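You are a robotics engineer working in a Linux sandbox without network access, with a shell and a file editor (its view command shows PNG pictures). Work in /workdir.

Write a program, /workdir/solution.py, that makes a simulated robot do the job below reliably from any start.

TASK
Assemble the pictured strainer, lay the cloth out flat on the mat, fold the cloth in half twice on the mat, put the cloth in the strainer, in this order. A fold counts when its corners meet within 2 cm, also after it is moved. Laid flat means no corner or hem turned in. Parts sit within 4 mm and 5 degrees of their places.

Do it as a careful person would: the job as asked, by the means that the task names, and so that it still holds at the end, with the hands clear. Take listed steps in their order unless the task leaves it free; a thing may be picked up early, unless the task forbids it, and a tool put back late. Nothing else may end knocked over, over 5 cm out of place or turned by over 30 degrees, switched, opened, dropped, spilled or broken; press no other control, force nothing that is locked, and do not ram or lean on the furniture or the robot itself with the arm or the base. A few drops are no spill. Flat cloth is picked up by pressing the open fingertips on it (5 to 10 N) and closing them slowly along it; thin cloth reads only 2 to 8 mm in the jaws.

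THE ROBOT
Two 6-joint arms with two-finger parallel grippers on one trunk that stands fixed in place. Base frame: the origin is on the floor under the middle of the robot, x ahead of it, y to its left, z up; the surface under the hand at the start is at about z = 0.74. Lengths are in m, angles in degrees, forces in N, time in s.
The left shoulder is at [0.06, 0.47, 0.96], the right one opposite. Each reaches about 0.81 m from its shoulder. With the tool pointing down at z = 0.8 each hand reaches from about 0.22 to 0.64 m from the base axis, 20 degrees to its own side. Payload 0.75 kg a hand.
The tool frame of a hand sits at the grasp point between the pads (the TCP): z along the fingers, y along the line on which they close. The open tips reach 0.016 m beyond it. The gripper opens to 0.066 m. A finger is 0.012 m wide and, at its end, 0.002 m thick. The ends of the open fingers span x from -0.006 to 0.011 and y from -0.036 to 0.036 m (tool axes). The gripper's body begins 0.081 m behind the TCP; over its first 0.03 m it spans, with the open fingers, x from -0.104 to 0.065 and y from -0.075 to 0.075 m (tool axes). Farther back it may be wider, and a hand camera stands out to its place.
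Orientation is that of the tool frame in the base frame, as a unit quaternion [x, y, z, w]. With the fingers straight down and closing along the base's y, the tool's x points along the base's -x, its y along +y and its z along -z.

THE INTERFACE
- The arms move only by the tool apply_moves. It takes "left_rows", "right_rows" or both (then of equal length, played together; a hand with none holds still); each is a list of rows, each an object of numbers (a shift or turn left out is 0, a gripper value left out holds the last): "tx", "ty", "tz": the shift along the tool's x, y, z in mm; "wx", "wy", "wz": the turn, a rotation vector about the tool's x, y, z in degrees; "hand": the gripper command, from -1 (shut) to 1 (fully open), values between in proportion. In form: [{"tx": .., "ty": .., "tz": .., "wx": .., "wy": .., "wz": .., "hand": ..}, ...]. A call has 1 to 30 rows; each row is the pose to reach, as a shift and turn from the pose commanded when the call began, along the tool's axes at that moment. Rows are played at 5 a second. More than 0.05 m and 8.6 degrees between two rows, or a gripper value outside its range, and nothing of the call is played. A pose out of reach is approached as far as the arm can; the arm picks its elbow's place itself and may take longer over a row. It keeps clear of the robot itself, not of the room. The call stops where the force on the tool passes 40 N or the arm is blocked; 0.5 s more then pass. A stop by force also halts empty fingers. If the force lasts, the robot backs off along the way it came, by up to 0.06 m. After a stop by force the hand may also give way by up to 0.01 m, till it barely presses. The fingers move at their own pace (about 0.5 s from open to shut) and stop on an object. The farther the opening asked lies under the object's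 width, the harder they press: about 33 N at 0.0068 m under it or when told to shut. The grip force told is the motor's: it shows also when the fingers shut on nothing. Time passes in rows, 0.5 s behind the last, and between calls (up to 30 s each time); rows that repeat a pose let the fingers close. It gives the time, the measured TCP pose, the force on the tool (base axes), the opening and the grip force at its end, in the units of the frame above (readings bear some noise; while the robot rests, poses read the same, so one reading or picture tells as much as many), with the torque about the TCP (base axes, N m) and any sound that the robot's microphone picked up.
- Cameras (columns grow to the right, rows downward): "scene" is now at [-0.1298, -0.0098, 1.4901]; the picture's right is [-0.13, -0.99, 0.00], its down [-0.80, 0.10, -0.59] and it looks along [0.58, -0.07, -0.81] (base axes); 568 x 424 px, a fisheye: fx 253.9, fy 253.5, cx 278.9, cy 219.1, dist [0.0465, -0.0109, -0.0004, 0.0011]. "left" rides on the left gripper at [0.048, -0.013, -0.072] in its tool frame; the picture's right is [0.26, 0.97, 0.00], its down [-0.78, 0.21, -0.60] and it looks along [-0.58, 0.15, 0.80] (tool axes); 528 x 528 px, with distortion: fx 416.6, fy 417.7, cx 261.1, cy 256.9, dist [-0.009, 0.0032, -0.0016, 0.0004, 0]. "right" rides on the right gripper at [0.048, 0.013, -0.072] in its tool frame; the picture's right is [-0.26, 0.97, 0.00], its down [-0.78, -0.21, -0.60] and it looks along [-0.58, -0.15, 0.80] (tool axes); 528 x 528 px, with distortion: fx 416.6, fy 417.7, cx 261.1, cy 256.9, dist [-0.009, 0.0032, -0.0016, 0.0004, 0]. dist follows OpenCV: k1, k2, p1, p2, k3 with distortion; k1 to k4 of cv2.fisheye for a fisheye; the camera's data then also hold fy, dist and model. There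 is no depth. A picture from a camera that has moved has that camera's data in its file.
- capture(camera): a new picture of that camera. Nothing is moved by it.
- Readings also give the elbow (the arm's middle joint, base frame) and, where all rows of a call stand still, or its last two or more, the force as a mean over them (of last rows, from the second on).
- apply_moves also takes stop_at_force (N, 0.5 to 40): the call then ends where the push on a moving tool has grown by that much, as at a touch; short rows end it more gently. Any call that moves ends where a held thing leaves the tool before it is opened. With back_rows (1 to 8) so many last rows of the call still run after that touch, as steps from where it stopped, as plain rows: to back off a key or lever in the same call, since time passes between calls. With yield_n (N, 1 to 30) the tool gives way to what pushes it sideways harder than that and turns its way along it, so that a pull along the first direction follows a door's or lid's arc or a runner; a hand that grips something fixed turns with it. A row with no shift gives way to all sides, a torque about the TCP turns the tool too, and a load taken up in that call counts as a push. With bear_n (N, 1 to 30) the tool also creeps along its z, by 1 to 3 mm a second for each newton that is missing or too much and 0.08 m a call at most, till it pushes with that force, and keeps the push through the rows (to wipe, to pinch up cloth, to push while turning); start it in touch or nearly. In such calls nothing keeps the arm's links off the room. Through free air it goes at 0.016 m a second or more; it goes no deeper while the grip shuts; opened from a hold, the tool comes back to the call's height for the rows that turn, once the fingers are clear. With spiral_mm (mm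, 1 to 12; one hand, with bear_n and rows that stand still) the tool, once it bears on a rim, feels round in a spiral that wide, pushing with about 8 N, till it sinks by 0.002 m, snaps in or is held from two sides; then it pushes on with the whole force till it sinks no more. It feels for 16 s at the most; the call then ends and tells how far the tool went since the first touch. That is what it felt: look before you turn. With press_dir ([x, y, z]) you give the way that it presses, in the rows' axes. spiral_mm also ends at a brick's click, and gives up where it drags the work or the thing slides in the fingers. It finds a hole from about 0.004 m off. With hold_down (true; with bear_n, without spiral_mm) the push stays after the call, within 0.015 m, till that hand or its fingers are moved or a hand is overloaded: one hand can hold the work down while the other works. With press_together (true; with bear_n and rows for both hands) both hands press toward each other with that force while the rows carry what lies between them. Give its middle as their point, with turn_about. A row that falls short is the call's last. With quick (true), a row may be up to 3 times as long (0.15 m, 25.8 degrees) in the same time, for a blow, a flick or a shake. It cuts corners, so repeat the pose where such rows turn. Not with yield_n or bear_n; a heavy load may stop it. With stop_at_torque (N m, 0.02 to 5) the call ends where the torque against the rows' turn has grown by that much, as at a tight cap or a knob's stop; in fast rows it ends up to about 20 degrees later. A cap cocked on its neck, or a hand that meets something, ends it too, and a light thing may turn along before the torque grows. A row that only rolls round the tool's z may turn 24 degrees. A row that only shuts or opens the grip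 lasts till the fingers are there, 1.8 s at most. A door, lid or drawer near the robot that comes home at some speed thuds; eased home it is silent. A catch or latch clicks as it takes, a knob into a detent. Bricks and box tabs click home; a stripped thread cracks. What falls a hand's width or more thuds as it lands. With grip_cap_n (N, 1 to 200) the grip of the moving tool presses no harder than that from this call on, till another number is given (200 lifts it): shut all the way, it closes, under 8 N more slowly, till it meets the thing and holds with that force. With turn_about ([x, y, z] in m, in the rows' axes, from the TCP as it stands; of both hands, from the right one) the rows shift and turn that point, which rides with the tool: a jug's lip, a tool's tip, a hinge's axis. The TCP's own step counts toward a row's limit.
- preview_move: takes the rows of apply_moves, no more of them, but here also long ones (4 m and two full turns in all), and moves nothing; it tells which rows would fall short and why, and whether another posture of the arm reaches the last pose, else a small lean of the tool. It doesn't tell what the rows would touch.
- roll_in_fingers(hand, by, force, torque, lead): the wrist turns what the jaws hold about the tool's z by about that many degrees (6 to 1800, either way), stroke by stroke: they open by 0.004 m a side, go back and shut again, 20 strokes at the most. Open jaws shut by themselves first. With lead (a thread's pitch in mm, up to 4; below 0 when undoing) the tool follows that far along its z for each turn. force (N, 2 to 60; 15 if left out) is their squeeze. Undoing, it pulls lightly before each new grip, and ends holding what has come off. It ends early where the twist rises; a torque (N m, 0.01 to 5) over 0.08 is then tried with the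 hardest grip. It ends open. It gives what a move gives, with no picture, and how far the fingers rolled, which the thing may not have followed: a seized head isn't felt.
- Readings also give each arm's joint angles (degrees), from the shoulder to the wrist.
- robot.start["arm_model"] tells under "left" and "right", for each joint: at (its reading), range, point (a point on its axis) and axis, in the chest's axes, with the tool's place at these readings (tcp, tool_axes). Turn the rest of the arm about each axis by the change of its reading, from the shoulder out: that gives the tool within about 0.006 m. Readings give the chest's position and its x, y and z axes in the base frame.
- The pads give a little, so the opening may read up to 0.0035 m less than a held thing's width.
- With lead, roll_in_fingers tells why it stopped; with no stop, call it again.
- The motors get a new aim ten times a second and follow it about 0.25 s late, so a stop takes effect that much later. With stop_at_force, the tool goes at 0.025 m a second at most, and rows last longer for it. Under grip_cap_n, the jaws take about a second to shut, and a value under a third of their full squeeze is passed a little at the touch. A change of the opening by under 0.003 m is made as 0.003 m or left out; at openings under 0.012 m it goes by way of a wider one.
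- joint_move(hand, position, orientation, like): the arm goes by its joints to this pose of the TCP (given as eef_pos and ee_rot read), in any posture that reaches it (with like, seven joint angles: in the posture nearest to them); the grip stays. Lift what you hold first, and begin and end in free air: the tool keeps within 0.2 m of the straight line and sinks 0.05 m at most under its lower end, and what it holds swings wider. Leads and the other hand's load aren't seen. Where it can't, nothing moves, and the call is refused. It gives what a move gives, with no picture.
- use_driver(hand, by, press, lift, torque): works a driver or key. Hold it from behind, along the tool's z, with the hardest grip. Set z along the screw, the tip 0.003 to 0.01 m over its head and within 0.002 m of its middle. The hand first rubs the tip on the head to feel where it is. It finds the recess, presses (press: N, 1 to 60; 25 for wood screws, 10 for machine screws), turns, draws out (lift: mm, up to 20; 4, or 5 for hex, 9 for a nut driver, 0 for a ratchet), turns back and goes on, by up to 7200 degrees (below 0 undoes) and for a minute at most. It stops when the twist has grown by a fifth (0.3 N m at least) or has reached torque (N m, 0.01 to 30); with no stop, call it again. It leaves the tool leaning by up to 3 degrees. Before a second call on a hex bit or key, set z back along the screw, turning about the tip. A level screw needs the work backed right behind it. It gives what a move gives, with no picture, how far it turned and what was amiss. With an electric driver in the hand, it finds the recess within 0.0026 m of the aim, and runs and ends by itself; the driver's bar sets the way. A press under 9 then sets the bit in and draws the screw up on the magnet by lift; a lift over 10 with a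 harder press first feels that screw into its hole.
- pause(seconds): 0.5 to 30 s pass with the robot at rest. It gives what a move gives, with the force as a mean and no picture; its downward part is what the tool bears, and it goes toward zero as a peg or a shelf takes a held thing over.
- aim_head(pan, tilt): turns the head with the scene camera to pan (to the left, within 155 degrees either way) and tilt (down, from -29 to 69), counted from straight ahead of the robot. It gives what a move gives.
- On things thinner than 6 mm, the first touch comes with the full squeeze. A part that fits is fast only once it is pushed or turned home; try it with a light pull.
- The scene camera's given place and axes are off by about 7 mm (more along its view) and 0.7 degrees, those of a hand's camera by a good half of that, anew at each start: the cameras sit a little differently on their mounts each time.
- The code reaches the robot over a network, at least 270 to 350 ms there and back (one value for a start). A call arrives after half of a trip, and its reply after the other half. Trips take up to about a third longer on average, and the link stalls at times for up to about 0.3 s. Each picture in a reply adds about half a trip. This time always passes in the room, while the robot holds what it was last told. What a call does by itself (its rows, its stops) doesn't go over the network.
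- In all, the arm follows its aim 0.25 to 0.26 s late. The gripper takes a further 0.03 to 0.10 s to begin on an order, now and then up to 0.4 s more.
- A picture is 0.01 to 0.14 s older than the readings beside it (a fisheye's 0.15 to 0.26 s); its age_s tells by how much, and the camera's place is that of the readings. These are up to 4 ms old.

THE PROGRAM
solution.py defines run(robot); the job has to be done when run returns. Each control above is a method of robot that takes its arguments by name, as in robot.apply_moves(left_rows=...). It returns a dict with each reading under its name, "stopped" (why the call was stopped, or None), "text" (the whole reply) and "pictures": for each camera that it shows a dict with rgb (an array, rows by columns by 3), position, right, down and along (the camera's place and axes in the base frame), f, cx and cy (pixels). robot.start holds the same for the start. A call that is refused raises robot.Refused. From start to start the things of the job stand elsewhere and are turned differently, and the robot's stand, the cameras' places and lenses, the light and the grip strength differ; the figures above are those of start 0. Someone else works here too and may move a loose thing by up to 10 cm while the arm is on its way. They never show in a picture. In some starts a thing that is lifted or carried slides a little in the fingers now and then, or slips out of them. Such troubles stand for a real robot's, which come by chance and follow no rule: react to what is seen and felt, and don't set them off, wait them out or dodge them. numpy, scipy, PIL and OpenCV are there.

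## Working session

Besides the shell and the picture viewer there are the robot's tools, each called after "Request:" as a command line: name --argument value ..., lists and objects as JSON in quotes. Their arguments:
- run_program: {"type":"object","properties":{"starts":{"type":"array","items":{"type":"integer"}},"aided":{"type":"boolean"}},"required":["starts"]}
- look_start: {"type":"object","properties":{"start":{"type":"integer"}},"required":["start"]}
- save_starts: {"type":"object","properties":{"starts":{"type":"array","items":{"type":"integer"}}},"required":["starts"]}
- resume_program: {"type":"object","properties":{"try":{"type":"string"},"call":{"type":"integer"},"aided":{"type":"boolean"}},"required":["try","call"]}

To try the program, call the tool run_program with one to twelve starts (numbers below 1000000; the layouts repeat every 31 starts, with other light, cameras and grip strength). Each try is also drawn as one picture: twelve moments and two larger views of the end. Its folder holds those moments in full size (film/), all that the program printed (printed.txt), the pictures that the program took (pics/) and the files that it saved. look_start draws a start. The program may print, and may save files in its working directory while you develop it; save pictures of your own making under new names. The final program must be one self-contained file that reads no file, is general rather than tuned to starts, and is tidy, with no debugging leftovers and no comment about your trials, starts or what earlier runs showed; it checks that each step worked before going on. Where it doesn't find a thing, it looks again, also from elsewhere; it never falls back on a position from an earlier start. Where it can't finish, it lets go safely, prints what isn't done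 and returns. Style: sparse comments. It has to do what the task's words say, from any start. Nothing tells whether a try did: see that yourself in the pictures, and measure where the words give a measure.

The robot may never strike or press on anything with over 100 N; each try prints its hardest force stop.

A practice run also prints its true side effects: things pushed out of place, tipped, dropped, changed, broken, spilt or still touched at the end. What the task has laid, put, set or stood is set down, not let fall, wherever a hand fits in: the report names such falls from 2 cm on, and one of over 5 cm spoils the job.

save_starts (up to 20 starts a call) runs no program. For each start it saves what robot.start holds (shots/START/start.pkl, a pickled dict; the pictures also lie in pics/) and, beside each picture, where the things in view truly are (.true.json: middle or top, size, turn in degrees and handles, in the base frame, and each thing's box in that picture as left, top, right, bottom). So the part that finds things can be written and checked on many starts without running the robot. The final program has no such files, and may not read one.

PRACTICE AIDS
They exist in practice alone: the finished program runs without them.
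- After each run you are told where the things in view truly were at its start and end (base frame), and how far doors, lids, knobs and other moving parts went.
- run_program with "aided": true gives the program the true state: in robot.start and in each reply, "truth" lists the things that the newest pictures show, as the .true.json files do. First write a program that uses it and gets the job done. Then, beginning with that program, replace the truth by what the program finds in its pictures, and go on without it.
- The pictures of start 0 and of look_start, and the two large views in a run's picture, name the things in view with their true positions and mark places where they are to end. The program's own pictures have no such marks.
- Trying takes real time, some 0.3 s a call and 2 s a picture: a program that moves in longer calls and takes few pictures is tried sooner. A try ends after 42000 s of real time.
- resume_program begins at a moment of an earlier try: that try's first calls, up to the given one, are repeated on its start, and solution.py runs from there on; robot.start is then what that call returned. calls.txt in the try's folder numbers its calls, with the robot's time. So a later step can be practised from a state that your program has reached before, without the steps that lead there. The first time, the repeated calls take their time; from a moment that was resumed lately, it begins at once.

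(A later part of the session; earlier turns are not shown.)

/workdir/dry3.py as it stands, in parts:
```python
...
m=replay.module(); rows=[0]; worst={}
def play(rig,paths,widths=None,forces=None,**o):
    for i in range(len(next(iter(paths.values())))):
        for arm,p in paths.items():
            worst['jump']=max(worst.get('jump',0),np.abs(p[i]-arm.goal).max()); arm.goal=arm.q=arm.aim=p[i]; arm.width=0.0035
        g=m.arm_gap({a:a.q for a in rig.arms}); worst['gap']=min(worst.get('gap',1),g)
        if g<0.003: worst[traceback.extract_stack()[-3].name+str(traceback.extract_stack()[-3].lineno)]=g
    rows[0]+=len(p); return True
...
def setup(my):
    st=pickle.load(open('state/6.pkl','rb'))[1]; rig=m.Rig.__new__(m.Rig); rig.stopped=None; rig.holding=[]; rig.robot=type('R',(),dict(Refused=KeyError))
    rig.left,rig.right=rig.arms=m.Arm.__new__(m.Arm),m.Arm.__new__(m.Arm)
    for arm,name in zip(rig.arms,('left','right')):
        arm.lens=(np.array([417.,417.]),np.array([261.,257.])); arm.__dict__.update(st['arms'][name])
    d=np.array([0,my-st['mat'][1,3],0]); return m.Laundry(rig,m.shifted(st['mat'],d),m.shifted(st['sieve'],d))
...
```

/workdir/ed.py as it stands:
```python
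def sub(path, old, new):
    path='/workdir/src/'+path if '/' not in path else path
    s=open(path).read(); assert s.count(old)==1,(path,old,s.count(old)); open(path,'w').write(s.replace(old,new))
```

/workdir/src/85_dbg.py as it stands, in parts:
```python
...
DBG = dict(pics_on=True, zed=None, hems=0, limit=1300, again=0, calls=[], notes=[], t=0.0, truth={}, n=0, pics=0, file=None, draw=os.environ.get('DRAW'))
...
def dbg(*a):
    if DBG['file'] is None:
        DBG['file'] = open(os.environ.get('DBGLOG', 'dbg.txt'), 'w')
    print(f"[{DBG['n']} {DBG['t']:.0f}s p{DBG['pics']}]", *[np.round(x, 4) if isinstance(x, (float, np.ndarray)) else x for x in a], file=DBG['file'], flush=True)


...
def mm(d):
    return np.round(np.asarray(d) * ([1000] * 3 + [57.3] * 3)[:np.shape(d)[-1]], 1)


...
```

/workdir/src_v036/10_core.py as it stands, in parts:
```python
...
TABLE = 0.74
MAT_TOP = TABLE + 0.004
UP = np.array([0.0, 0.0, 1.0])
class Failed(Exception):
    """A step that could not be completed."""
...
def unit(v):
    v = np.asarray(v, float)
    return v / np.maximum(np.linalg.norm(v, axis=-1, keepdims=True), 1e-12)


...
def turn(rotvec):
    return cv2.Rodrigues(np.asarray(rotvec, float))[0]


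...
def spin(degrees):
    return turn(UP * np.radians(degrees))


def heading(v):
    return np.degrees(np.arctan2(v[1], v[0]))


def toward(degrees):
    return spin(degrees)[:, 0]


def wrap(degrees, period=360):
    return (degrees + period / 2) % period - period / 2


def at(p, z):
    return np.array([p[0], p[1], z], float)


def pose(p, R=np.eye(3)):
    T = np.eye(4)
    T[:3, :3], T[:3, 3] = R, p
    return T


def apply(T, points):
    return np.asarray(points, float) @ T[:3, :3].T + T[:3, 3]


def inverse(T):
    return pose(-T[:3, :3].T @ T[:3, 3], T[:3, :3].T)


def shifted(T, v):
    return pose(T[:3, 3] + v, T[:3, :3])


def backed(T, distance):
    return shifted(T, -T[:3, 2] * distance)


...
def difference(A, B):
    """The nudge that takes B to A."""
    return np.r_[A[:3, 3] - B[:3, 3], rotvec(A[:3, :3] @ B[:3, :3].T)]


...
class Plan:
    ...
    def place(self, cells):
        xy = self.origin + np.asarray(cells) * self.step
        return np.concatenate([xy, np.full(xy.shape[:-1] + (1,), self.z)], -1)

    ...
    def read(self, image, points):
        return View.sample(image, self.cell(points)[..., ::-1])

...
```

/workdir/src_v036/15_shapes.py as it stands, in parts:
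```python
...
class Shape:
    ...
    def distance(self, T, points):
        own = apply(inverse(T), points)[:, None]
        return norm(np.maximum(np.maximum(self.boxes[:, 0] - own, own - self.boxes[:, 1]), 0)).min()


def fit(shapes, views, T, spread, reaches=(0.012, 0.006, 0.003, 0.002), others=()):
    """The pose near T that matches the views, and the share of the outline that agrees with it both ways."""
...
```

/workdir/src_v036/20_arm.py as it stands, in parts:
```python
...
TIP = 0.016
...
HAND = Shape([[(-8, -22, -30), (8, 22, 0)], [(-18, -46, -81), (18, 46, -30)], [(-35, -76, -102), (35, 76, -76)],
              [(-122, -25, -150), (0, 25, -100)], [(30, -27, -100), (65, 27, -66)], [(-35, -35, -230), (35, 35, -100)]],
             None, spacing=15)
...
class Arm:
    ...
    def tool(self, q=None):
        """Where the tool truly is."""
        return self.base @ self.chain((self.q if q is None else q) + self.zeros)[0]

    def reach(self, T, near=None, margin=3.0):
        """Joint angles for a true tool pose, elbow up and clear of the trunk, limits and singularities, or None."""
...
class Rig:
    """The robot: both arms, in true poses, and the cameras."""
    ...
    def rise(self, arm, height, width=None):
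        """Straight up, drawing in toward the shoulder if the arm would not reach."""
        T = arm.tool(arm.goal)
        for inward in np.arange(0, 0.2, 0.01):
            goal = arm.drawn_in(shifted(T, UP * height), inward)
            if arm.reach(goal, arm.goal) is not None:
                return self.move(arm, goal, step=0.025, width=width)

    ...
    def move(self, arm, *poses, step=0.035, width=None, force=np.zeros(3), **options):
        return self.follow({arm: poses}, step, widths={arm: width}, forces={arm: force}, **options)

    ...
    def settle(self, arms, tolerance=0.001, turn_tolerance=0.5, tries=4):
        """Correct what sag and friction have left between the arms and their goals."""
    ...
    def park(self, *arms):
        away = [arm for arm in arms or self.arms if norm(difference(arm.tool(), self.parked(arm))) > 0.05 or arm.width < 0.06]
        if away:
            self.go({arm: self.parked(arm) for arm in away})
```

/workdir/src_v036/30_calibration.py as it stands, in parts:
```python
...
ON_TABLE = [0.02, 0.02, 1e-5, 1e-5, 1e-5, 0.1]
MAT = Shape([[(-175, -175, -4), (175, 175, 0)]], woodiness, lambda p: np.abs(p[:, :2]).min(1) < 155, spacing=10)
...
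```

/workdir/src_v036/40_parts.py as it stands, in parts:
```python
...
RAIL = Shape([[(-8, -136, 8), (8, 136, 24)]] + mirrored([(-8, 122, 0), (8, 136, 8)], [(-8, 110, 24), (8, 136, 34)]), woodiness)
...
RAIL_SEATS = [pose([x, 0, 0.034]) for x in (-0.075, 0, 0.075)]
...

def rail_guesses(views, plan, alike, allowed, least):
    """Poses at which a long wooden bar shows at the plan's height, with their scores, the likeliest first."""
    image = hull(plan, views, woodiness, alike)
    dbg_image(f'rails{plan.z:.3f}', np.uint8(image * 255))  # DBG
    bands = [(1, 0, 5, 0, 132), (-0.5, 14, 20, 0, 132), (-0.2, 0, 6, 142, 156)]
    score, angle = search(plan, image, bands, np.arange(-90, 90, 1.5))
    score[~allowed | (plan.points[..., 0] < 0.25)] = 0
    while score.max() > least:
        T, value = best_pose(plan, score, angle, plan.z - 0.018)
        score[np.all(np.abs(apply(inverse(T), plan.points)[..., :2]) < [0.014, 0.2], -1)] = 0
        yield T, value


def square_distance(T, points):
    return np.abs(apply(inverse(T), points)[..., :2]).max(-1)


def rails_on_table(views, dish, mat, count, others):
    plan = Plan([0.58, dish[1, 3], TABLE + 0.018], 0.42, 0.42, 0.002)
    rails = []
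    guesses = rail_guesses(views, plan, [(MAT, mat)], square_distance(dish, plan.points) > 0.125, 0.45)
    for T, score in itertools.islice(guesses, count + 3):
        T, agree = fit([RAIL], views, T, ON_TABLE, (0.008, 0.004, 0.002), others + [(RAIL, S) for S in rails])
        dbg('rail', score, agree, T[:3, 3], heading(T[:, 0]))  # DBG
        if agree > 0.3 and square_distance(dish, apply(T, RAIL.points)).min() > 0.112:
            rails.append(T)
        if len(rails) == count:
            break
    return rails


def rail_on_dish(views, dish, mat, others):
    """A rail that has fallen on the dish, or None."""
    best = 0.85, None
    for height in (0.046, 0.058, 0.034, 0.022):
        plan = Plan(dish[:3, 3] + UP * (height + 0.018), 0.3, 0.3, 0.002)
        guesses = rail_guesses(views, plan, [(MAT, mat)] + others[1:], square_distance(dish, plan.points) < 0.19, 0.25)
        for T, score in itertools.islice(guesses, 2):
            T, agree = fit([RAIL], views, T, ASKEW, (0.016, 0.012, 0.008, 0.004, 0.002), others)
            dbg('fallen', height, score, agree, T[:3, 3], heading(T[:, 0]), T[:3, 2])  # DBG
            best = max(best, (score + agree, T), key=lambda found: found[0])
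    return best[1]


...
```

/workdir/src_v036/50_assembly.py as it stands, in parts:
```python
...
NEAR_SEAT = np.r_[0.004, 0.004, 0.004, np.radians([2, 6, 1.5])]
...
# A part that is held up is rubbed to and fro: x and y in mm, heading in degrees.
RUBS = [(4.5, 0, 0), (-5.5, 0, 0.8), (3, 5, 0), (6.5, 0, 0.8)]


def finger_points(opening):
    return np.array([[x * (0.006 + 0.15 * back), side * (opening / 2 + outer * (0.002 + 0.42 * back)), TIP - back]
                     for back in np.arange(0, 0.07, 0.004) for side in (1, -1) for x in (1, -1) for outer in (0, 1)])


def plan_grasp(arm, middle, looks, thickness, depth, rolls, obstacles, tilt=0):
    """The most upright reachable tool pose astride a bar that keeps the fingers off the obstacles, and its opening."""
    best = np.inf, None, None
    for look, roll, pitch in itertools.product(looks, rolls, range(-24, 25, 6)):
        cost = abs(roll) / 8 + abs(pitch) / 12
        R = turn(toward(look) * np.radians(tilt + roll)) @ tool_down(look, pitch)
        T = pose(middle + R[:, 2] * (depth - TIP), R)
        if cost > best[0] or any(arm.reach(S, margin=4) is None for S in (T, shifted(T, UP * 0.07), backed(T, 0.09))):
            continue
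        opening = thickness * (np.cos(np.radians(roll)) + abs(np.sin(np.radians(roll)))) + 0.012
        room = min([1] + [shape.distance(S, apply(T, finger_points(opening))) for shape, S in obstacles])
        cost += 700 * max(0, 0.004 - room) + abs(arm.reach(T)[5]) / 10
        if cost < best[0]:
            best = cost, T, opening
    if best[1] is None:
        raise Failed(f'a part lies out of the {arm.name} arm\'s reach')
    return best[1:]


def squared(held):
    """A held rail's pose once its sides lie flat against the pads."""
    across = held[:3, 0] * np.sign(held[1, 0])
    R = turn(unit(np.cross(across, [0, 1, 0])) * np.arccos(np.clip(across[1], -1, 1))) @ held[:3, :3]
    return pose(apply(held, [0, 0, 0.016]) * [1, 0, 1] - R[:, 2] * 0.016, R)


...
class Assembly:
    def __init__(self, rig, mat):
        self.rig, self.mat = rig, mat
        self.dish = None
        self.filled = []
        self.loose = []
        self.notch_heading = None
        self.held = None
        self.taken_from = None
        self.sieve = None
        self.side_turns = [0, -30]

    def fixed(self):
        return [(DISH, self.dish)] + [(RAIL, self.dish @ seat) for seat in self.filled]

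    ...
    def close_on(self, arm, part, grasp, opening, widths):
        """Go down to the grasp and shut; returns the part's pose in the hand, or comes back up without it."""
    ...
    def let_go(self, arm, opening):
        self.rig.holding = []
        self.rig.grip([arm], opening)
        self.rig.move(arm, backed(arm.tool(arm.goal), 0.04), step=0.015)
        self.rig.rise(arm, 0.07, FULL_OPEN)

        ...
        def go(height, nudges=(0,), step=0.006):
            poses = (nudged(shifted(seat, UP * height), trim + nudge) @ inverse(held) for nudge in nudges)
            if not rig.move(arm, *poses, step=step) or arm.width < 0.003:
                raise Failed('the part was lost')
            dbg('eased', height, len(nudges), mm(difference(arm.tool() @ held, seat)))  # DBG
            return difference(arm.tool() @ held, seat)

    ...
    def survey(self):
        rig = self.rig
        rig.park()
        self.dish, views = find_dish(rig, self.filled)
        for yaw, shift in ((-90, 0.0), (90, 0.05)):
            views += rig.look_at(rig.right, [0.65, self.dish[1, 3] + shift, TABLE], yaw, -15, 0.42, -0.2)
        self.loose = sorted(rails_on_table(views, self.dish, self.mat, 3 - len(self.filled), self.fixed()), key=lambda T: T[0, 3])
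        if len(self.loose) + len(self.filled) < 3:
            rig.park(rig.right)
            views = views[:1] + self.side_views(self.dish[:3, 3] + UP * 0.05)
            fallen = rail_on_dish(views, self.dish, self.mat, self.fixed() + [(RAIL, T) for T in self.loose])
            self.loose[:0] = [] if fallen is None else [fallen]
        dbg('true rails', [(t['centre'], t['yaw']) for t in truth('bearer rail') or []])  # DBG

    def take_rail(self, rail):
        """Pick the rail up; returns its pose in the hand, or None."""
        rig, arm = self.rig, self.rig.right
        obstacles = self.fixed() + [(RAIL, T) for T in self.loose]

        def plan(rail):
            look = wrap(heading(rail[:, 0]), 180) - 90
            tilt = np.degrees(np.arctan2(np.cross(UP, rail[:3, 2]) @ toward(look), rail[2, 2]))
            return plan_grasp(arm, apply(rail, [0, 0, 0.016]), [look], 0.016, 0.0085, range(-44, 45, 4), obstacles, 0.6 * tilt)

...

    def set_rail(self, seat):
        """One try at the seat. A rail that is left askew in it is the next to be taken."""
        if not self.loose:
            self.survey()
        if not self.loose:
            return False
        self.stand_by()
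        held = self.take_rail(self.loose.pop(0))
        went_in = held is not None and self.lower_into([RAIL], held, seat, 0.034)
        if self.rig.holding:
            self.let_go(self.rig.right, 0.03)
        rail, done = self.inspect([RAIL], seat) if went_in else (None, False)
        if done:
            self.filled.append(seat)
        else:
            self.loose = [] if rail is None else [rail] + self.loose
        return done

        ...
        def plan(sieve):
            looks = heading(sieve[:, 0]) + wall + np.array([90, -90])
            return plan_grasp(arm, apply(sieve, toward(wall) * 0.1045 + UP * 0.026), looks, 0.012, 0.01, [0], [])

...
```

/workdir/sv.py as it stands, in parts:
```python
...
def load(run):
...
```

View /workdir/v/a.png

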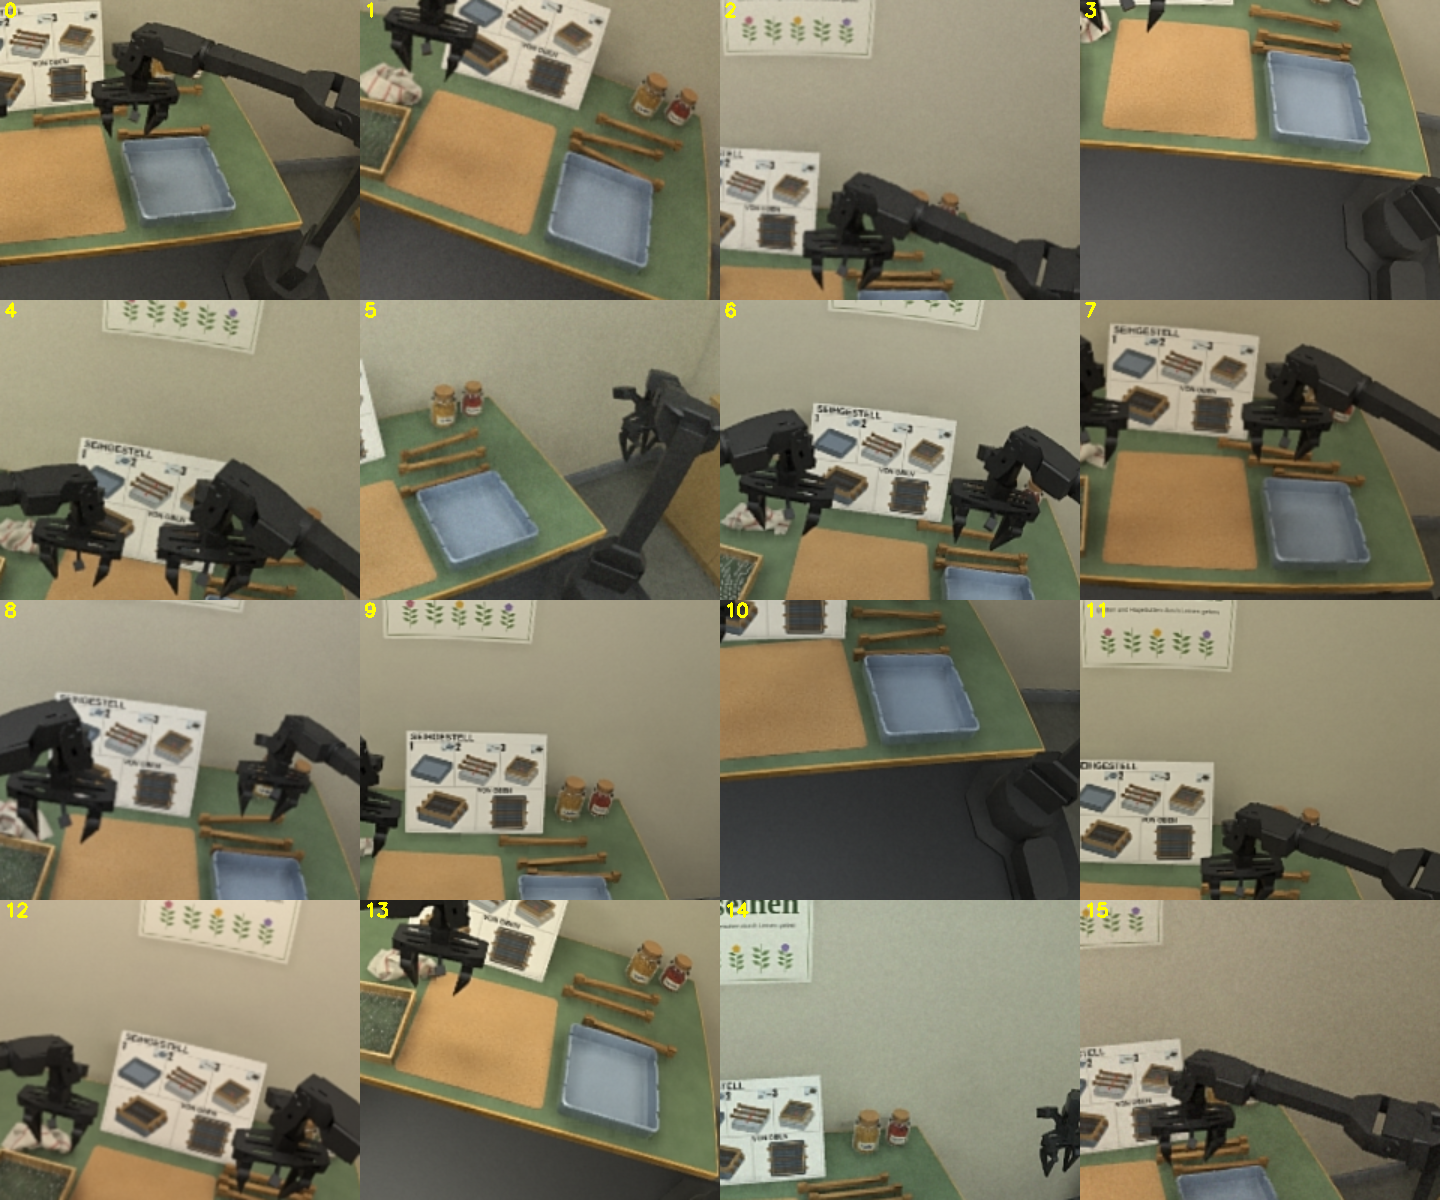

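```bash
cd /workdir && cp -r src src_v037 && python3 - <<'E'
from ed import sub
sub('40_parts.py','''def rail_guesses(''','''def rolled(rail, degrees):
    return rail @ pose(BAR, turn([0, np.radians(degrees), 0])) @ pose(-BAR)


def grounded(rail):
    return shifted(rail, UP * (TABLE - apply(rail, RAIL.points)[:, 2].min()))


def on_its_feet(rail):
    return rail[2, 2] > 0.98 and rail[2, 3] < TABLE + 0.003


def fit_rail(views, guesses, reaches, others):
    """The best fit to the guesses, which are poses with their spreads."""
    best = None, -1
    for T, spread in guesses:
        best = max(best, fit([RAIL], views, T, spread, reaches, others), key=lambda found: found[1])
        dbg('  guess', np.round(T[:3, 2], 2), best[1]) if DBG['draw'] else None  # DBG
        if best[1] > 0.85:
            break
    return best


def rail_guesses(''')
sub('40_parts.py','''        T, agree = fit([RAIL], views, T, ON_TABLE, (0.008, 0.004, 0.002), others + [(RAIL, S) for S in rails])
        dbg('rail', score, agree, T[:3, 3], heading(T[:, 0]))  # DBG
''','''        rolls = (0, 90, -90, 30, -30, 55, -55, 180) if score > 0.75 else (0,)
        guesses = [(grounded(rolled(T, roll)), LEANING if roll % 90 else ON_TABLE) for roll in rolls]
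        T, agree = fit_rail(views, guesses, (0.008, 0.004, 0.002), others + [(RAIL, S) for S in rails])
        dbg('rail', score, agree, apply(T, BAR), heading(T[:, 1]) - 90, T[:3, 2])  # DBG
''')
sub('40_parts.py','''    guesses = rail_guesses(views, plan, [(MAT, mat)], square_distance(dish, plan.points) > 0.125, 0.45)
    for T, score in itertools.islice(guesses, count + 3):''','''    bars = rail_guesses(views, plan, [(MAT, mat)], square_distance(dish, plan.points) > 0.125, 0.45)
    for T, score in itertools.islice(bars, count + 3):''')
sub('40_parts.py','''    best = 0.85, None
    for height in (0.046, 0.058, 0.034, 0.022):''','''    best = 0.85, None
    for height in (0.046, 0.058, 0.034, 0.022):''')
sub('40_parts.py','''        guesses = rail_guesses(views, plan, [(MAT, mat)] + others[1:], square_distance(dish, plan.points) < 0.19, 0.25)
        for T, score in itertools.islice(guesses, 2):
            T, agree = fit([RAIL], views, T, ASKEW, (0.016, 0.012, 0.008, 0.004, 0.002), others)
''','''        bars = rail_guesses(views, plan, [(MAT, mat)] + others[1:], square_distance(dish, plan.points) < 0.19, 0.25)
        for T, score in itertools.islice(bars, 2):
            guesses = [(rolled(T, roll), ASKEW) for roll in (0, 90, -90)]
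            T, agree = fit_rail(views, guesses, (0.016, 0.012, 0.008, 0.004, 0.002), others)
''')
sub('40_parts.py','''            best = max(best, (score + agree, T), key=lambda found: found[0])
''','''            if square_distance(dish, apply(T, BAR)) < 0.16:
                best = max(best, (score + agree, T), key=lambda found: found[0])
''')
sub('40_parts.py','''ASKEW = ''','''BAR = np.array([0, 0, 0.016])
LEANING = np.r_[0.01, 0.01, 0.002, np.radians([1, 8, 3])]
ASKEW = ''')

sub('50_assembly.py','''        T = pose(middle + R[:, 2] * (depth - TIP), R)
        if cost > best[0] or any(arm.reach(S, margin=4) is None for S in (T, shifted(T, UP * 0.07), backed(T, 0.09))):
            continue
        opening = thickness * (np.cos(np.radians(roll)) + abs(np.sin(np.radians(roll)))) + 0.012
        room = min([1] + [shape.distance(S, apply(T, finger_points(opening))) for shape, S in obstacles])
''','''        T = pose(middle + R[:, 2] * (depth - TIP), R)
        opening = thickness * (np.cos(np.radians(roll)) + abs(np.sin(np.radians(roll)))) + 0.012
        T = shifted(T, UP * max(0, TABLE + 0.0005 - apply(T, finger_points(opening))[:, 2].min()))
        if cost > best[0] or any(arm.reach(S, margin=4) is None for S in (T, shifted(T, UP * 0.07), backed(T, 0.09))):
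            continue
        room = clearance(apply(T, np.r_[finger_points(opening), BODY]), obstacles)
''')
sub('50_assembly.py','''def plan_grasp(''','''def clearance(points, obstacles):
    return min([1] + [shape.distance(S, points) for shape, S in obstacles])


def plan_grasp(''')
sub('50_assembly.py','''    """A held rail's pose once its sides lie flat against the pads."""
    across = held[:3, 0] * np.sign(held[1, 0])
    R = turn(unit(np.cross(across, [0, 1, 0])) * np.arccos(np.clip(across[1], -1, 1))) @ held[:3, :3]
    return pose(apply(held, [0, 0, 0.016]) * [1, 0, 1] - R[:, 2] * 0.016, R)''','''    """A held rail's pose once its bar lies flat against the pads."""
    across = max((side * held[:3, axis] for side in (1, -1) for axis in (0, 2)), key=lambda v: v[1])
    R = turn(unit(np.cross(across, [0, 1, 0])) * np.arccos(np.clip(across[1], -1, 1))) @ held[:3, :3]
    return pose(apply(held, BAR) * [1, 0, 1] - R @ BAR, R)''')
sub('50_assembly.py','''RUBS = [''','''RUBS = [''')
sub('50_assembly.py','''

def finger_points(''','''BODY = HAND.points[HAND.points[:, 2] < -0.075]
# A rail on its side is taken by its edges, at this slant from the side of its lugs; the hand leans up to MOST_SLANT to stand it.
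EDGE_SLANT, MOST_SLANT = 26, 55


def finger_points(''')
old=open('src/50_assembly.py').read()
a=old.index('    def take_rail(self, rail):'); b=old.index('    def set_rail(self, seat):')
new='''    def rail_grasp(self, rail, obstacles):
        arm, look = self.rig.right, wrap(heading(rail[:, 1]) - 90, 180) - 90
        tilt = np.degrees(np.arctan2(np.cross(UP, rail[:3, 2]) @ toward(look), rail[2, 2]))
        if 75 < abs(tilt) < 105 and apply(rail, BAR)[2] < MAT_TOP + 0.008:
            with contextlib.suppress(Failed):
                grasp, opening = plan_grasp(arm, apply(rail, BAR), [look], 0.016, 0.0085, [0], [], np.sign(tilt) * EDGE_SLANT)
                if clearance(apply(grasp, np.r_[finger_points(opening), BODY]), obstacles) > 0.004:
                    return grasp, opening
        return plan_grasp(arm, apply(rail, BAR), [look], 0.016, 0.0085, range(-44, 45, 4), obstacles, 0.6 * wrap(tilt, 90))

    def resting_places(self, obstacles):
        """Costs and tool poses that put the held rail down beyond the dish: on its feet, or else with its lugs toward the robot."""
        arm, held = self.rig.right, self.held
        for x, yaw, roll in itertools.product(np.arange(0.16, 0.35, 0.01), (0, 180), range(-130, 131, 4)):
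            rail = grounded(rolled(pose(self.dish[:3, 3] + [x, -0.02, 0], spin(yaw)), roll))
            T = rail @ inverse(held)
            stands, slant = abs(roll) < 16, np.degrees(np.arccos(-T[2, 2]))
            if (stands or rail[0, 2] < -0.76) and slant < MOST_SLANT and arm.reach(T, margin=2) is not None:
                if clearance(apply(T, np.r_[apply(held, RAIL.points), finger_points(0.03), BODY]), obstacles) > 0.01:
                    yield 50 * abs(x - 0.26) + (abs(roll) / 4 if stands else 10 + abs(abs(roll) - 90) / 10), T

    def stand(self, obstacles):
        """Put the held rail down where and how it is easier to take, lifting it as far as the way there needs."""
        rig, arm = self.rig, self.rig.right
        start, (cost, end) = arm.tool(arm.goal), min(self.resting_places(obstacles), key=lambda place: place[0], default=(0, None))
        if end is None:
            raise Failed('there is no room for the rail')
        shares = np.linspace(0, 1, 13)
        turns = [arm.tool(arm.goal + (arm.reach(end, margin=0) - arm.goal) * s)[:3, :3] for s in shares]
        for height in np.arange(0.01, 0.2, 0.015):
            low = max(start[2, 3], end[2, 3])
            route = [pose(at(start[:3, 3] * (1 - s) + end[:3, 3] * s, low + height), R) for s, R in zip(shares, turns)]
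            swept = np.concatenate([apply(T @ self.held, RAIL.points) for T in route])
            if swept[:, 2].min() > TABLE + 0.007 and clearance(swept, obstacles) > 0.005:
                break
        dbg('stand', cost, height, (end @ self.held)[:3, 2], end[:3, 2], end[:3, 3])  # DBG
        if rig.move(arm, *route, shifted(end, UP * 0.006), step=0.02):
            rig.settle([arm], 0.0015, 0.7, 2)
            rig.move(arm, end, step=0.003)
        dbg('stood', arm.width, mm(difference(arm.tool(), end))); rig.look(arm)  # DBG
        self.let_go(arm, max(arm.width, 0.016) + 0.008)

    def take_rail(self, rail):
        """Pick the rail up; returns its pose in the hand, or None. One that is not held upright is put down anew."""
        rig, arm = self.rig, self.rig.right
        obstacles = self.fixed() + [(RAIL, T) for T in self.loose]
        rig.go({arm: backed(self.rail_grasp(rail, obstacles)[0], 0.09)})
        lies_flat = rail[2, 3] < MAT_TOP + 0.005 and np.abs(rail[2, :3]).max() > 0.99
        spread, least = (ON_TABLE, 0.4) if lies_flat else (NEAR_SEAT, 0.1)
        seen, agree = fit([RAIL], [rig.look(arm)], rail, spread, (0.008, 0.004, 0.002), obstacles)
        dbg('rail again', agree, mm(difference(seen, rail)))  # DBG
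        if agree < least and self.doubts < 2:
            self.doubts += 1
            return None
        seen, self.doubts = rail if agree < least else seen, 0
        grasp, opening = self.rail_grasp(seen, obstacles)
        dbg('grasp', grasp[:3, 3], grasp[:3, 2], opening)  # DBG
        if self.close_on(arm, seen, grasp, opening, (0.011, 0.025)) is None:
            return None
        if arm.width < 0.0165:
            self.held = squared(self.held)
        if abs(self.held[1, 2]) > 0.42 or self.held[2, 2] > 0:
            return self.stand(obstacles)
        if rig.rise(arm, max(TABLE + 0.072 - seen[2, 3], 0.035)):
            return squared(self.held) if arm.width < 0.0165 else self.held

'''
open('src/50_assembly.py','w').write(old[:a]+new+old[b:])
sub('50_assembly.py','''        self.side_turns = [0, -30]
''','''        self.side_turns = [0, -30]
        self.doubts = 0
''')
sub('50_assembly.py','''self.fixed()), key=lambda T: T[0, 3])''','''self.fixed()),
                            key=lambda T: (not on_its_feet(T), T[0, 3]))''')
E
python3 build.py src/90_main.py && cat > t11.py <<'E'
"""t11.py RUN p,p,p dish_y: rails_on_table on logged views"""
import sys,os,pickle,glob,cv2,numpy as np,time
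os.environ['DRAW']='/workdir/draw'
from sv import *
E
cat sv.py | head -40
```

```text
"""Offline access to the Sights of a run: sights(run) -> list of (pic index, views, centre, true corners)"""
import replay,pickle,numpy as np,cv2,sys,os
from pv import pics
m=replay.module()
def load(run):
    start,calls,notes=pickle.load(open(f'/workdir/runs/{run}/log.pkl','rb'))
    P=pics(run); metas=[(c,p) for call in calls if not isinstance(call[2],str) for c,p in call[2]['pictures'].items()]
    N={k['index']:k for t,n,k in notes if t=='view'}
    def raw(i):
        p=dict(metas[i-1][1]); p['rgb']=cv2.imread(P[i-1])[...,::-1].copy(); return p
    cache=f'/workdir/runs/{run}/cal.pkl'
    for t,n,k in notes:
        if t=='cal': pickle.dump((k['mat'],k['cams'],k['true_mat']),open(cache,'wb'))
    if not os.path.exists(cache):
        dbg=m.dbg; m.dbg=lambda *a:None; m.DBG['pics']=0
        rec=m.Recorder(replay.Fake('/workdir/runs/'+run)); rig=m.Rig(rec); mat=m.calibrate(rig); m.dbg=dbg
        pickle.dump((mat,{a.name:(a.balance,a.fingers) for a in rig.arms}|{'scene':(rig.scene_balance,None)},np.array(m.truth('mat')[0]['top']) if m.truth('mat') else None),open(cache,'wb'))
    mat,cams,true_mat=pickle.load(open(cache,'rb'))
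    def get(i):
        v=m.View(raw(i),*cams[metas[i-1][0]]); v.T=N[i]['T']; v.index=i; v.name=metas[i-1][0]; return v
    out=[]
    for t,n,k in notes:
        if t=='sight':
            c=m.apply(mat,np.array(k['cloth'][0]['own_corners'])-true_mat) if k['cloth'] else None
            out.append((k['views'][-1] if k['views'] else 0,k['views'],k['centre'],c))
    return mat,get,out
def mosaic(views,plan):
    best=np.zeros(plan.shape); im=np.zeros(plan.shape+(3,),np.float32)
    for v in views:
        rgb,dark,seen=plan.map(v,v.rgb,v.dark); q=seen*(dark<0.5)*(v.eye[2]-plan.z)/m.norm(plan.points-v.eye)**2
        if not best.any(): q=q*10
        im[q>best]=rgb[q>best]; best=np.maximum(best,q)
    return np.ascontiguousarray(np.uint8(np.clip(im,0,255))[...,::-1])
def draw(views,centre,c,label,half=0.22,extra=None):
    plan=m.Plan(m.at(centre,m.MAT_TOP),half,half,0.001); im=mosaic(views,plan)
    pt=lambda p:tuple(int(x) for x in np.round(plan.cell(p))[::-1])
    if extra: extra(im,pt)
    im=np.ascontiguousarray(im[::-1,::-1]); pt2=lambda p:tuple(plan.shape[0]-1-x for x in pt(p))
    if c is not None:
        for k,p in enumerate(c): cv2.circle(im,pt2(p),3,(255,0,0),-1); cv2.putText(im,str(k),tuple(np.add(pt2(p),4)),0,0.5,(255,0,0),2)
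```

```bash
cd /workdir && cat > t11.py <<'E'
"""rails_on_table and the recovery plans on logged views"""
import sys,os,time,numpy as np
from sv import *
m.dbg=lambda *a:print(*[np.round(x,3) if isinstance(x,(float,np.ndarray)) else x for x in a])
m.DBG['draw']='/tmp/dr'; os.makedirs('/tmp/dr',exist_ok=True); m.dbg_fit=lambda *a:None
for run,ps,again,dish,filled in (('037_start8',(39,40,41),42,[0.398,-0.375,0.74],2),('037_start10',(24,25,26),27,[0.3976,-0.377,0.74],0)):
    mat,get,_=load(run); views=[get(p) for p in ps]; D=m.pose(dish); fixed=[(m.DISH,D)]+[(m.RAIL,D@s) for s in m.RAIL_SEATS[:filled]]
    t=time.time(); rails=m.rails_on_table(views,D,mat,3-filled,fixed); print('time',time.time()-t)
    r=[T for T in rails if not m.on_its_feet(T)][0]
    for sp in (m.ON_TABLE,m.NEAR_SEAT):
        s,a=m.fit([m.RAIL],[get(again)],r,sp,(0.008,0.004,0.002),fixed); print('again',a,m.mm(m.difference(s,r)))
    import pickle; pickle.dump(r,open(f'/tmp/{run}.pkl','wb'))
E
python3 t11.py; cat dry3.py | head -50
```

```text
  guess [0. 0. 1.] 0.487
  guess [0.99 0.16 0.  ] 0.943
rail 0.9507323 0.943 [ 0.71  -0.366  0.748] 7.31 [0.992 0.127 0.   ]
time 1.2127399444580078
again 1.0 [ 0.  -0.9 -0.   0.  -0.  -0.1]
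again 1.0 [ 0.8 -3.  -1.8  0.4 -1.  -0. ]
  guess [0. 0. 1.] 0.97
rail 0.99975395 0.97 [ 0.626 -0.405  0.756] 9.255 [-0. -0.  1.]
  guess [0. 0. 1.] 0.986
rail 0.9970509 0.986 [ 0.718 -0.414  0.756] -2.993 [-0. -0.  1.]
  guess [0. 0. 1.] 0.333
  guess [1. 0. 0.] 0.333
  guess [-1.  0.  0.] 0.333
  guess [0.5  0.   0.87] 0.333
  guess [-0.5   0.    0.87] 0.923
rail 0.97645706 0.923 [ 0.534 -0.382  0.756] 0.026 [-0.469 -0.     0.883]
time 1.3625192642211914
again 0.5 [ 0.2 -1.6 -0.   0.   0.  -0.6]
again 1.0 [-0.6 -1.9 -0.3  0.   0.1 -0.2]
"""dry3.py [steps]: plans every cloth step kinematically on made-up outlines, for each place of the mat"""
import sys,os,pickle,time,numpy as np,cv2,replay,traceback
os.environ['DBGLOG']='/tmp/dbg.txt'
m=replay.module(); rows=[0]; worst={}
def play(rig,paths,widths=None,forces=None,**o):
    for i in range(len(next(iter(paths.values())))):
        for arm,p in paths.items():
            worst['jump']=max(worst.get('jump',0),np.abs(p[i]-arm.goal).max()); arm.goal=arm.q=arm.aim=p[i]; arm.width=0.0035
        g=m.arm_gap({a:a.q for a in rig.arms}); worst['gap']=min(worst.get('gap',1),g)
        if g<0.003: worst[traceback.extract_stack()[-3].name+str(traceback.extract_stack()[-3].lineno)]=g
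    rows[0]+=len(p); return True
def sync(rig,arm,q): arm.goal=arm.q=arm.aim=q; arm.lost=False
def stretch(w,width):
    w.through(w.line(m.at([0.45,w.place[1]+.015],1.01),TAUT[0])); return TAUT[0]
TAUT=[0.33]; m.Laundry.stretch=stretch; m.DBG['draw']=None
m.Rig.play=play; m.Rig.sync=sync; m.Rig.rest=lambda *a:None; m.Rig.settle=lambda *a:True; m.Rig.look=lambda rig,arm=None:None; m.last_force=lambda a:0
Real=m.Sight
def made(poly):
    s=Real.__new__(Real); poly=np.array(poly,float); s.plan=plan=m.Plan(m.at(poly.mean(0),m.MAT_TOP+0.001),0.3,0.3,0.001)
    mask=np.zeros(plan.shape,np.uint8); cv2.fillPoly(mask,[np.int32(np.round(plan.cell(poly)[:,::-1]))],1); s.mask=mask>0
    s.outline=plan.place(cv2.findContours(mask,0,1)[0][0][:,0,::-1]); s.points=plan.points[s.mask]; s.maps=[]
    s.area=s.mask.sum()*1e-6/m.SIDE**2; s.found=s.whole=True; s.middle=s.points.mean(0); s.shading=lambda p:0.02; s.unlike_corner=lambda *a:0.5; s.seen=np.ones(plan.shape,np.uint8); return s
def setup(my):
    st=pickle.load(open('state/6.pkl','rb'))[1]; rig=m.Rig.__new__(m.Rig); rig.stopped=None; rig.holding=[]; rig.robot=type('R',(),dict(Refused=KeyError))
    rig.left,rig.right=rig.arms=m.Arm.__new__(m.Arm),m.Arm.__new__(m.Arm)
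    for arm,name in zip(rig.arms,('left','right')):
        arm.lens=(np.array([417.,417.]),np.array([261.,257.])); arm.__dict__.update(st['arms'][name])
    d=np.array([0,my-st['mat'][1,3],0]); return m.Laundry(rig,m.shifted(st['mat'],d),m.shifted(st['sieve'],d))
def rect(c,hx,hy,a=0): return [(c+m.spin(a)@[x,y,0])[:2] for x,y in ((-hx,hy),(-hx,-hy),(hx,-hy),(hx,hy))]
```

```bash
cd /workdir && cat > dry10.py <<'E'
"""dry10.py: chains of re-takes for fallen rails on an ideal robot"""
from dry3 import *
m.dbg=lambda *a:print('     ',*[np.round(x,3) if isinstance(x,(float,np.ndarray)) else x for x in a]) if a[0] in('stand','grasp') else None
for my in (-0.05,0.1):
  for x,roll,yaw,z in ((0.71,90,7,0),(0.71,-90,-5,0),(0.56,90,0,0),(0.56,-90,3,0),(0.534,-28,0,0),(0.62,180,0,0),(0.76,0,3,0),(0.78,90,3,0),(0.44,90,4,0.05),(0.44,-90,4,0.05),(0.44,0,14,0.042)):
    w=setup(my); rig=w.rig; dish=m.pose([0.398,my-0.325,0.74]); work=m.Assembly(rig,w.mat); work.dish=dish; work.filled=m.RAIL_SEATS[:2 if not z else 1]
    rail=m.shifted(m.grounded(m.rolled(m.pose([x,my-0.33,0.74],m.spin(yaw)),roll)),m.UP*z); S={}
    def play2(rig,paths,widths=None,forces=None,**o):
        old={a:a.width for a in paths}; play(rig,paths)
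        for a in paths:
            x=(widths or {}).get(a); a.width=old[a]
            if x is not None:
                rel=(m.inverse(a.tool())@S['rail'])[1,:3]; ang=np.degrees(np.arccos(np.abs(rel).max()))
                a.width=max(np.ravel(x)[-1],0.015 if ang<15 else 0.02)
        return True
    m.Rig.play=play2; m.fit=lambda shapes,views,T,*a,**k:(T,0.9)
    lg=work.let_go
    def let_go(arm,o):
        T=arm.tool()@work.held; ang=np.degrees(np.arctan2(np.cross(m.UP,T[:3,2])@T[:3,1],T[2,2]))
        S['rail']=m.grounded(m.rolled(T,-ang+(0 if abs(ang)<25 else 90*np.sign(ang)))); lg(arm,o)
    work.let_go=let_go; S['rail']=rail; print(my,x,roll,z); t=time.time()
    for k in range(5):
        try:
            rig.holding=[]; rig.park(); h=work.take_rail(S['rail'])
        except m.Failed as e: print('   FAILED',e); break
        if h is not None: print('   ok after',k,round(time.time()-t,1)); break
E
python3 dry10.py 2>&1 | cut -c1-150
```

```text
-0.05 0.71 90 0
      grasp [ 0.707 -0.38   0.762] [ 0.339  0.042 -0.94 ] 0.033
      stand 12.4 0.04 [-0.914 -0.    -0.407] [ 0.07  -0.    -0.998] [ 0.655 -0.395  0.768]
      grasp [ 0.655 -0.395  0.762] [ 0.438  0.    -0.899] 0.028
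      stand 10.0 0.01 [-1.  0. -0.] [ 0.438 -0.    -0.899] [ 0.655 -0.395  0.762]
      grasp [ 0.655 -0.395  0.762] [ 0.438  0.    -0.899] 0.028
      stand 10.0 0.01 [-1.  0. -0.] [ 0.438 -0.    -0.899] [ 0.655 -0.395  0.762]
      grasp [ 0.655 -0.395  0.762] [ 0.438  0.    -0.899] 0.028
      stand 10.0 0.01 [-1. -0. -0.] [ 0.438 -0.    -0.899] [ 0.655 -0.395  0.762]
      grasp [ 0.655 -0.395  0.762] [ 0.438  0.    -0.899] 0.028
      stand 10.0 0.01 [-1. -0. -0.] [ 0.438 -0.    -0.899] [ 0.655 -0.395  0.762]
-0.05 0.71 -90 0
      grasp [ 0.707 -0.38   0.762] [ 0.437 -0.038 -0.899] 0.028
      stand 10.0 0.01 [-1.  0.  0.] [ 0.438  0.    -0.899] [ 0.655 -0.395  0.762]
      grasp [ 0.655 -0.395  0.762] [ 0.438  0.    -0.899] 0.028
      stand 10.0 0.01 [-1. -0.  0.] [ 0.438 -0.    -0.899] [ 0.655 -0.395  0.762]
      grasp [ 0.655 -0.395  0.762] [ 0.438  0.    -0.899] 0.028
      stand 10.0 0.01 [-1.  0.  0.] [ 0.438 -0.    -0.899] [ 0.655 -0.395  0.762]
      grasp [ 0.655 -0.395  0.762] [ 0.438  0.    -0.899] 0.028
      stand 10.0 0.01 [-1. -0.  0.] [ 0.438 -0.    -0.899] [ 0.655 -0.395  0.762]
      grasp [ 0.655 -0.395  0.762] [ 0.438  0.    -0.899] 0.028
      stand 10.0 0.01 [-1. -0.  0.] [ 0.438 -0.    -0.899] [ 0.655 -0.395  0.762]
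-0.05 0.56 90 0
      grasp [ 0.56  -0.38   0.756] [ 0.  0. -1.] 0.028
      stand 10.4 0.07 [-0.998  0.    -0.07 ] [ 0.07  -0.    -0.998] [ 0.657 -0.395  0.758]
      grasp [ 0.655 -0.395  0.762] [ 0.438  0.    -0.899] 0.028
      stand 10.0 0.01 [-1.  0. -0.] [ 0.438 -0.    -0.899] [ 0.655 -0.395  0.762]
      grasp [ 0.655 -0.395  0.762] [ 0.438  0.    -0.899] 0.028
      stand 10.0 0.01 [-1.  0. -0.] [ 0.438 -0.    -0.899] [ 0.655 -0.395  0.762]
      grasp [ 0.655 -0.395  0.762] [ 0.438  0.    -0.899] 0.028
      stand 10.0 0.01 [-1.  0.  0.] [ 0.438 -0.    -0.899] [ 0.655 -0.395  0.762]
      grasp [ 0.655 -0.395  0.762] [ 0.438  0.    -0.899] 0.028
      stand 10.0 0.01 [-1.  0.  0.] [ 0.438 -0.    -0.899] [ 0.655 -0.395  0.762]
-0.05 0.56 -90 0
      grasp [ 0.56  -0.38   0.756] [ 0.  0. -1.] 0.028
      stand 10.4 0.01 [-0.998 -0.    -0.07 ] [ 0.07   0.    -0.998] [ 0.657 -0.395  0.758]
      grasp [ 0.655 -0.395  0.762] [ 0.438  0.    -0.899] 0.028
      stand 10.0 0.01 [-1. -0.  0.] [ 0.438  0.    -0.899] [ 0.655 -0.395  0.762]
      grasp [ 0.655 -0.395  0.762] [ 0.438  0.    -0.899] 0.028
      stand 10.0 0.01 [-1. -0.  0.] [ 0.438 -0.    -0.899] [ 0.655 -0.395  0.762]
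      grasp [ 0.655 -0.395  0.762] [ 0.438  0.    -0.899] 0.028
      stand 10.0 0.01 [-1. -0.  0.] [ 0.438 -0.    -0.899] [ 0.655 -0.395  0.762]
      grasp [ 0.655 -0.395  0.762] [ 0.438  0.    -0.899] 0.028
      stand 10.0 0.01 [-1. -0.  0.] [ 0.438 -0.    -0.899] [ 0.655 -0.395  0.762]
-0.05 0.534 -28 0
      grasp [ 0.532 -0.38   0.765] [ 0.289  0.    -0.957] 0.028
   ok after 0 1.1
-0.05 0.62 180 0
      grasp [ 0.62  -0.38   0.766] [ 0.  0. -1.] 0.028
   FAILED there is no room for the rail
-0.05 0.76 0 0
      grasp [ 0.755 -0.38   0.765] [ 0.642  0.034 -0.766] 0.035
      stand 0.5 0.01 [ 0.035 -0.     0.999] [ 0.616  0.    -0.788] [ 0.653 -0.395  0.766]
      grasp [ 0.657 -0.395  0.763] [ 0.07   0.    -0.998] 0.029
   ok after 1 1.1
-0.05 0.78 90 0
   FAILED a part lies out of the right arm's reach
-0.05 0.44 90 0.05
      grasp [ 0.44  -0.38   0.806] [ 0.  0. -1.] 0.028
      stand 10.4 0.025 [-0.998  0.    -0.07 ] [ 0.07  -0.    -0.998] [ 0.657 -0.395  0.757]
      grasp [ 0.655 -0.395  0.762] [ 0.438  0.    -0.899] 0.028
      stand 10.0 0.01 [-1.  0. -0.] [ 0.438 -0.    -0.899] [ 0.655 -0.395  0.762]
      grasp [ 0.655 -0.395  0.762] [ 0.438  0.    -0.899] 0.028
      stand 10.0 0.01 [-1.  0. -0.] [ 0.438 -0.    -0.899] [ 0.655 -0.395  0.762]
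      grasp [ 0.655 -0.395  0.762] [ 0.438  0.    -0.899] 0.028
      stand 10.0 0.01 [-1.  0. -0.] [ 0.438 -0.    -0.899] [ 0.655 -0.395  0.762]
      grasp [ 0.655 -0.395  0.762] [ 0.438  0.    -0.899] 0.028
      stand 10.0 0.01 [-1.  0. -0.] [ 0.438 -0.    -0.899] [ 0.655 -0.395  0.762]
-0.05 0.44 -90 0.05
      grasp [ 0.44  -0.38   0.806] [ 0.  0. -1.] 0.028
      stand 10.4 0.01 [-0.998 -0.    -0.07 ] [ 0.07   0.    -0.998] [ 0.657 -0.395  0.757]
      grasp [ 0.655 -0.395  0.762] [ 0.438  0.    -0.899] 0.028
      stand 10.0 0.01 [-1. -0.  0.] [ 0.438  0.    -0.899] [ 0.655 -0.395  0.762]
      grasp [ 0.655 -0.395  0.762] [ 0.438  0.    -0.899] 0.028
      stand 10.0 0.01 [-1. -0.  0.] [ 0.438 -0.    -0.899] [ 0.655 -0.395  0.762]
      grasp [ 0.655 -0.395  0.762] [ 0.438  0.    -0.899] 0.028
      stand 10.0 0.01 [-1. -0.  0.] [ 0.438 -0.    -0.899] [ 0.655 -0.395  0.762]
      grasp [ 0.655 -0.395  0.762] [ 0.438  0.    -0.899] 0.028
      stand 10.0 0.01 [-1. -0.  0.] [ 0.438 -0.    -0.899] [ 0.655 -0.395  0.762]
-0.05 0.44 0 0.042
      grasp [ 0.44  -0.38   0.806] [ 0.  0. -1.] 0.028
   ok after 0 0.4
0.1 0.71 90 0
      grasp [ 0.706 -0.231  0.765] [ 0.51   0.168 -0.843] 0.034
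      stand 15.0 0.07 [-0.766 -0.    -0.643] [ 0.138 -0.105 -0.985] [ 0.63  -0.244  0.773]
      grasp [ 0.635 -0.245  0.762] [ 0.438  0.    -0.899] 0.028
      stand 3.5 0.1 [0.174 0.    0.985] [ 0.809  0.    -0.588] [ 0.665 -0.245  0.763]
      grasp [ 0.675 -0.246  0.763] [ 0.34   0.105 -0.935] 0.033
   ok after 2 1.3
0.1 0.71 -90 0
      grasp [ 0.706 -0.232  0.764] [ 0.472  0.269 -0.84 ] 0.034
      stand 3.5 0.115 [ 0.174 -0.     0.985] [ 0.749 -0.309 -0.586] [ 0.662 -0.243  0.763]
      grasp [ 0.675 -0.246  0.763] [ 0.34   0.105 -0.935] 0.033
   ok after 1 1.0
0.1 0.56 90 0
      grasp [ 0.56  -0.23   0.756] [ 0.  0. -1.] 0.028
      stand 11.6 0.085 [-0.961  0.    -0.276] [ 0.276 -0.    -0.961] [ 0.656 -0.245  0.761]
      grasp [ 0.655 -0.245  0.762] [ 0.438  0.    -0.899] 0.028
      stand 3.5 0.1 [ 0.174 -0.     0.985] [ 0.809  0.    -0.588] [ 0.665 -0.245  0.763]
      grasp [ 0.675 -0.246  0.763] [ 0.34   0.105 -0.935] 0.033
   ok after 2 1.8
0.1 0.56 -90 0
      grasp [ 0.56  -0.23   0.756] [ 0.  0. -1.] 0.028
      stand 11.6 0.01 [-0.961 -0.    -0.276] [ 0.276  0.    -0.961] [ 0.656 -0.245  0.761]
      grasp [ 0.655 -0.245  0.762] [ 0.438  0.    -0.899] 0.028
      stand 3.5 0.1 [0.174 0.    0.985] [ 0.809  0.    -0.588] [ 0.665 -0.245  0.763]
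      grasp [ 0.675 -0.246  0.763] [ 0.34   0.105 -0.935] 0.033
   ok after 2 1.8
0.1 0.534 -28 0
      grasp [ 0.532 -0.23   0.765] [ 0.289  0.    -0.957] 0.028
   ok after 0 1.1
0.1 0.62 180 0
      grasp [ 0.619 -0.231  0.765] [ 0.069  0.105 -0.992] 0.029
   FAILED there is no room for the rail
0.1 0.76 0 0
   FAILED a part lies out of the right arm's reach
0.1 0.78 90 0
   FAILED a part lies out of the right arm's reach
0.1 0.44 90 0.05
      grasp [ 0.44  -0.23   0.806] [ 0.  0. -1.] 0.028
      stand 11.6 0.04 [-0.961  0.    -0.276] [ 0.276 -0.    -0.961] [ 0.656 -0.245  0.76 ]
      grasp [ 0.655 -0.245  0.762] [ 0.438  0.    -0.899] 0.028
      stand 3.5 0.1 [0.174 0.    0.985] [ 0.809  0.    -0.588] [ 0.665 -0.245  0.763]
      grasp [ 0.675 -0.246  0.763] [ 0.34   0.105 -0.935] 0.033
   ok after 2 1.9
0.1 0.44 -90 0.05
      grasp [ 0.44  -0.23   0.806] [ 0.  0. -1.] 0.028
      stand 11.6 0.01 [-0.961 -0.    -0.276] [ 0.276  0.    -0.961] [ 0.656 -0.245  0.76 ]
      grasp [ 0.655 -0.245  0.762] [ 0.438  0.    -0.899] 0.028
      stand 3.5 0.1 [0.174 0.    0.985] [ 0.809  0.    -0.588] [ 0.665 -0.245  0.763]
      grasp [ 0.675 -0.246  0.763] [ 0.34   0.105 -0.935] 0.033
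   ok after 2 1.7
0.1 0.44 0 0.042
      grasp [ 0.44  -0.23   0.806] [ 0.  0. -1.] 0.028
   ok after 0 0.4
```

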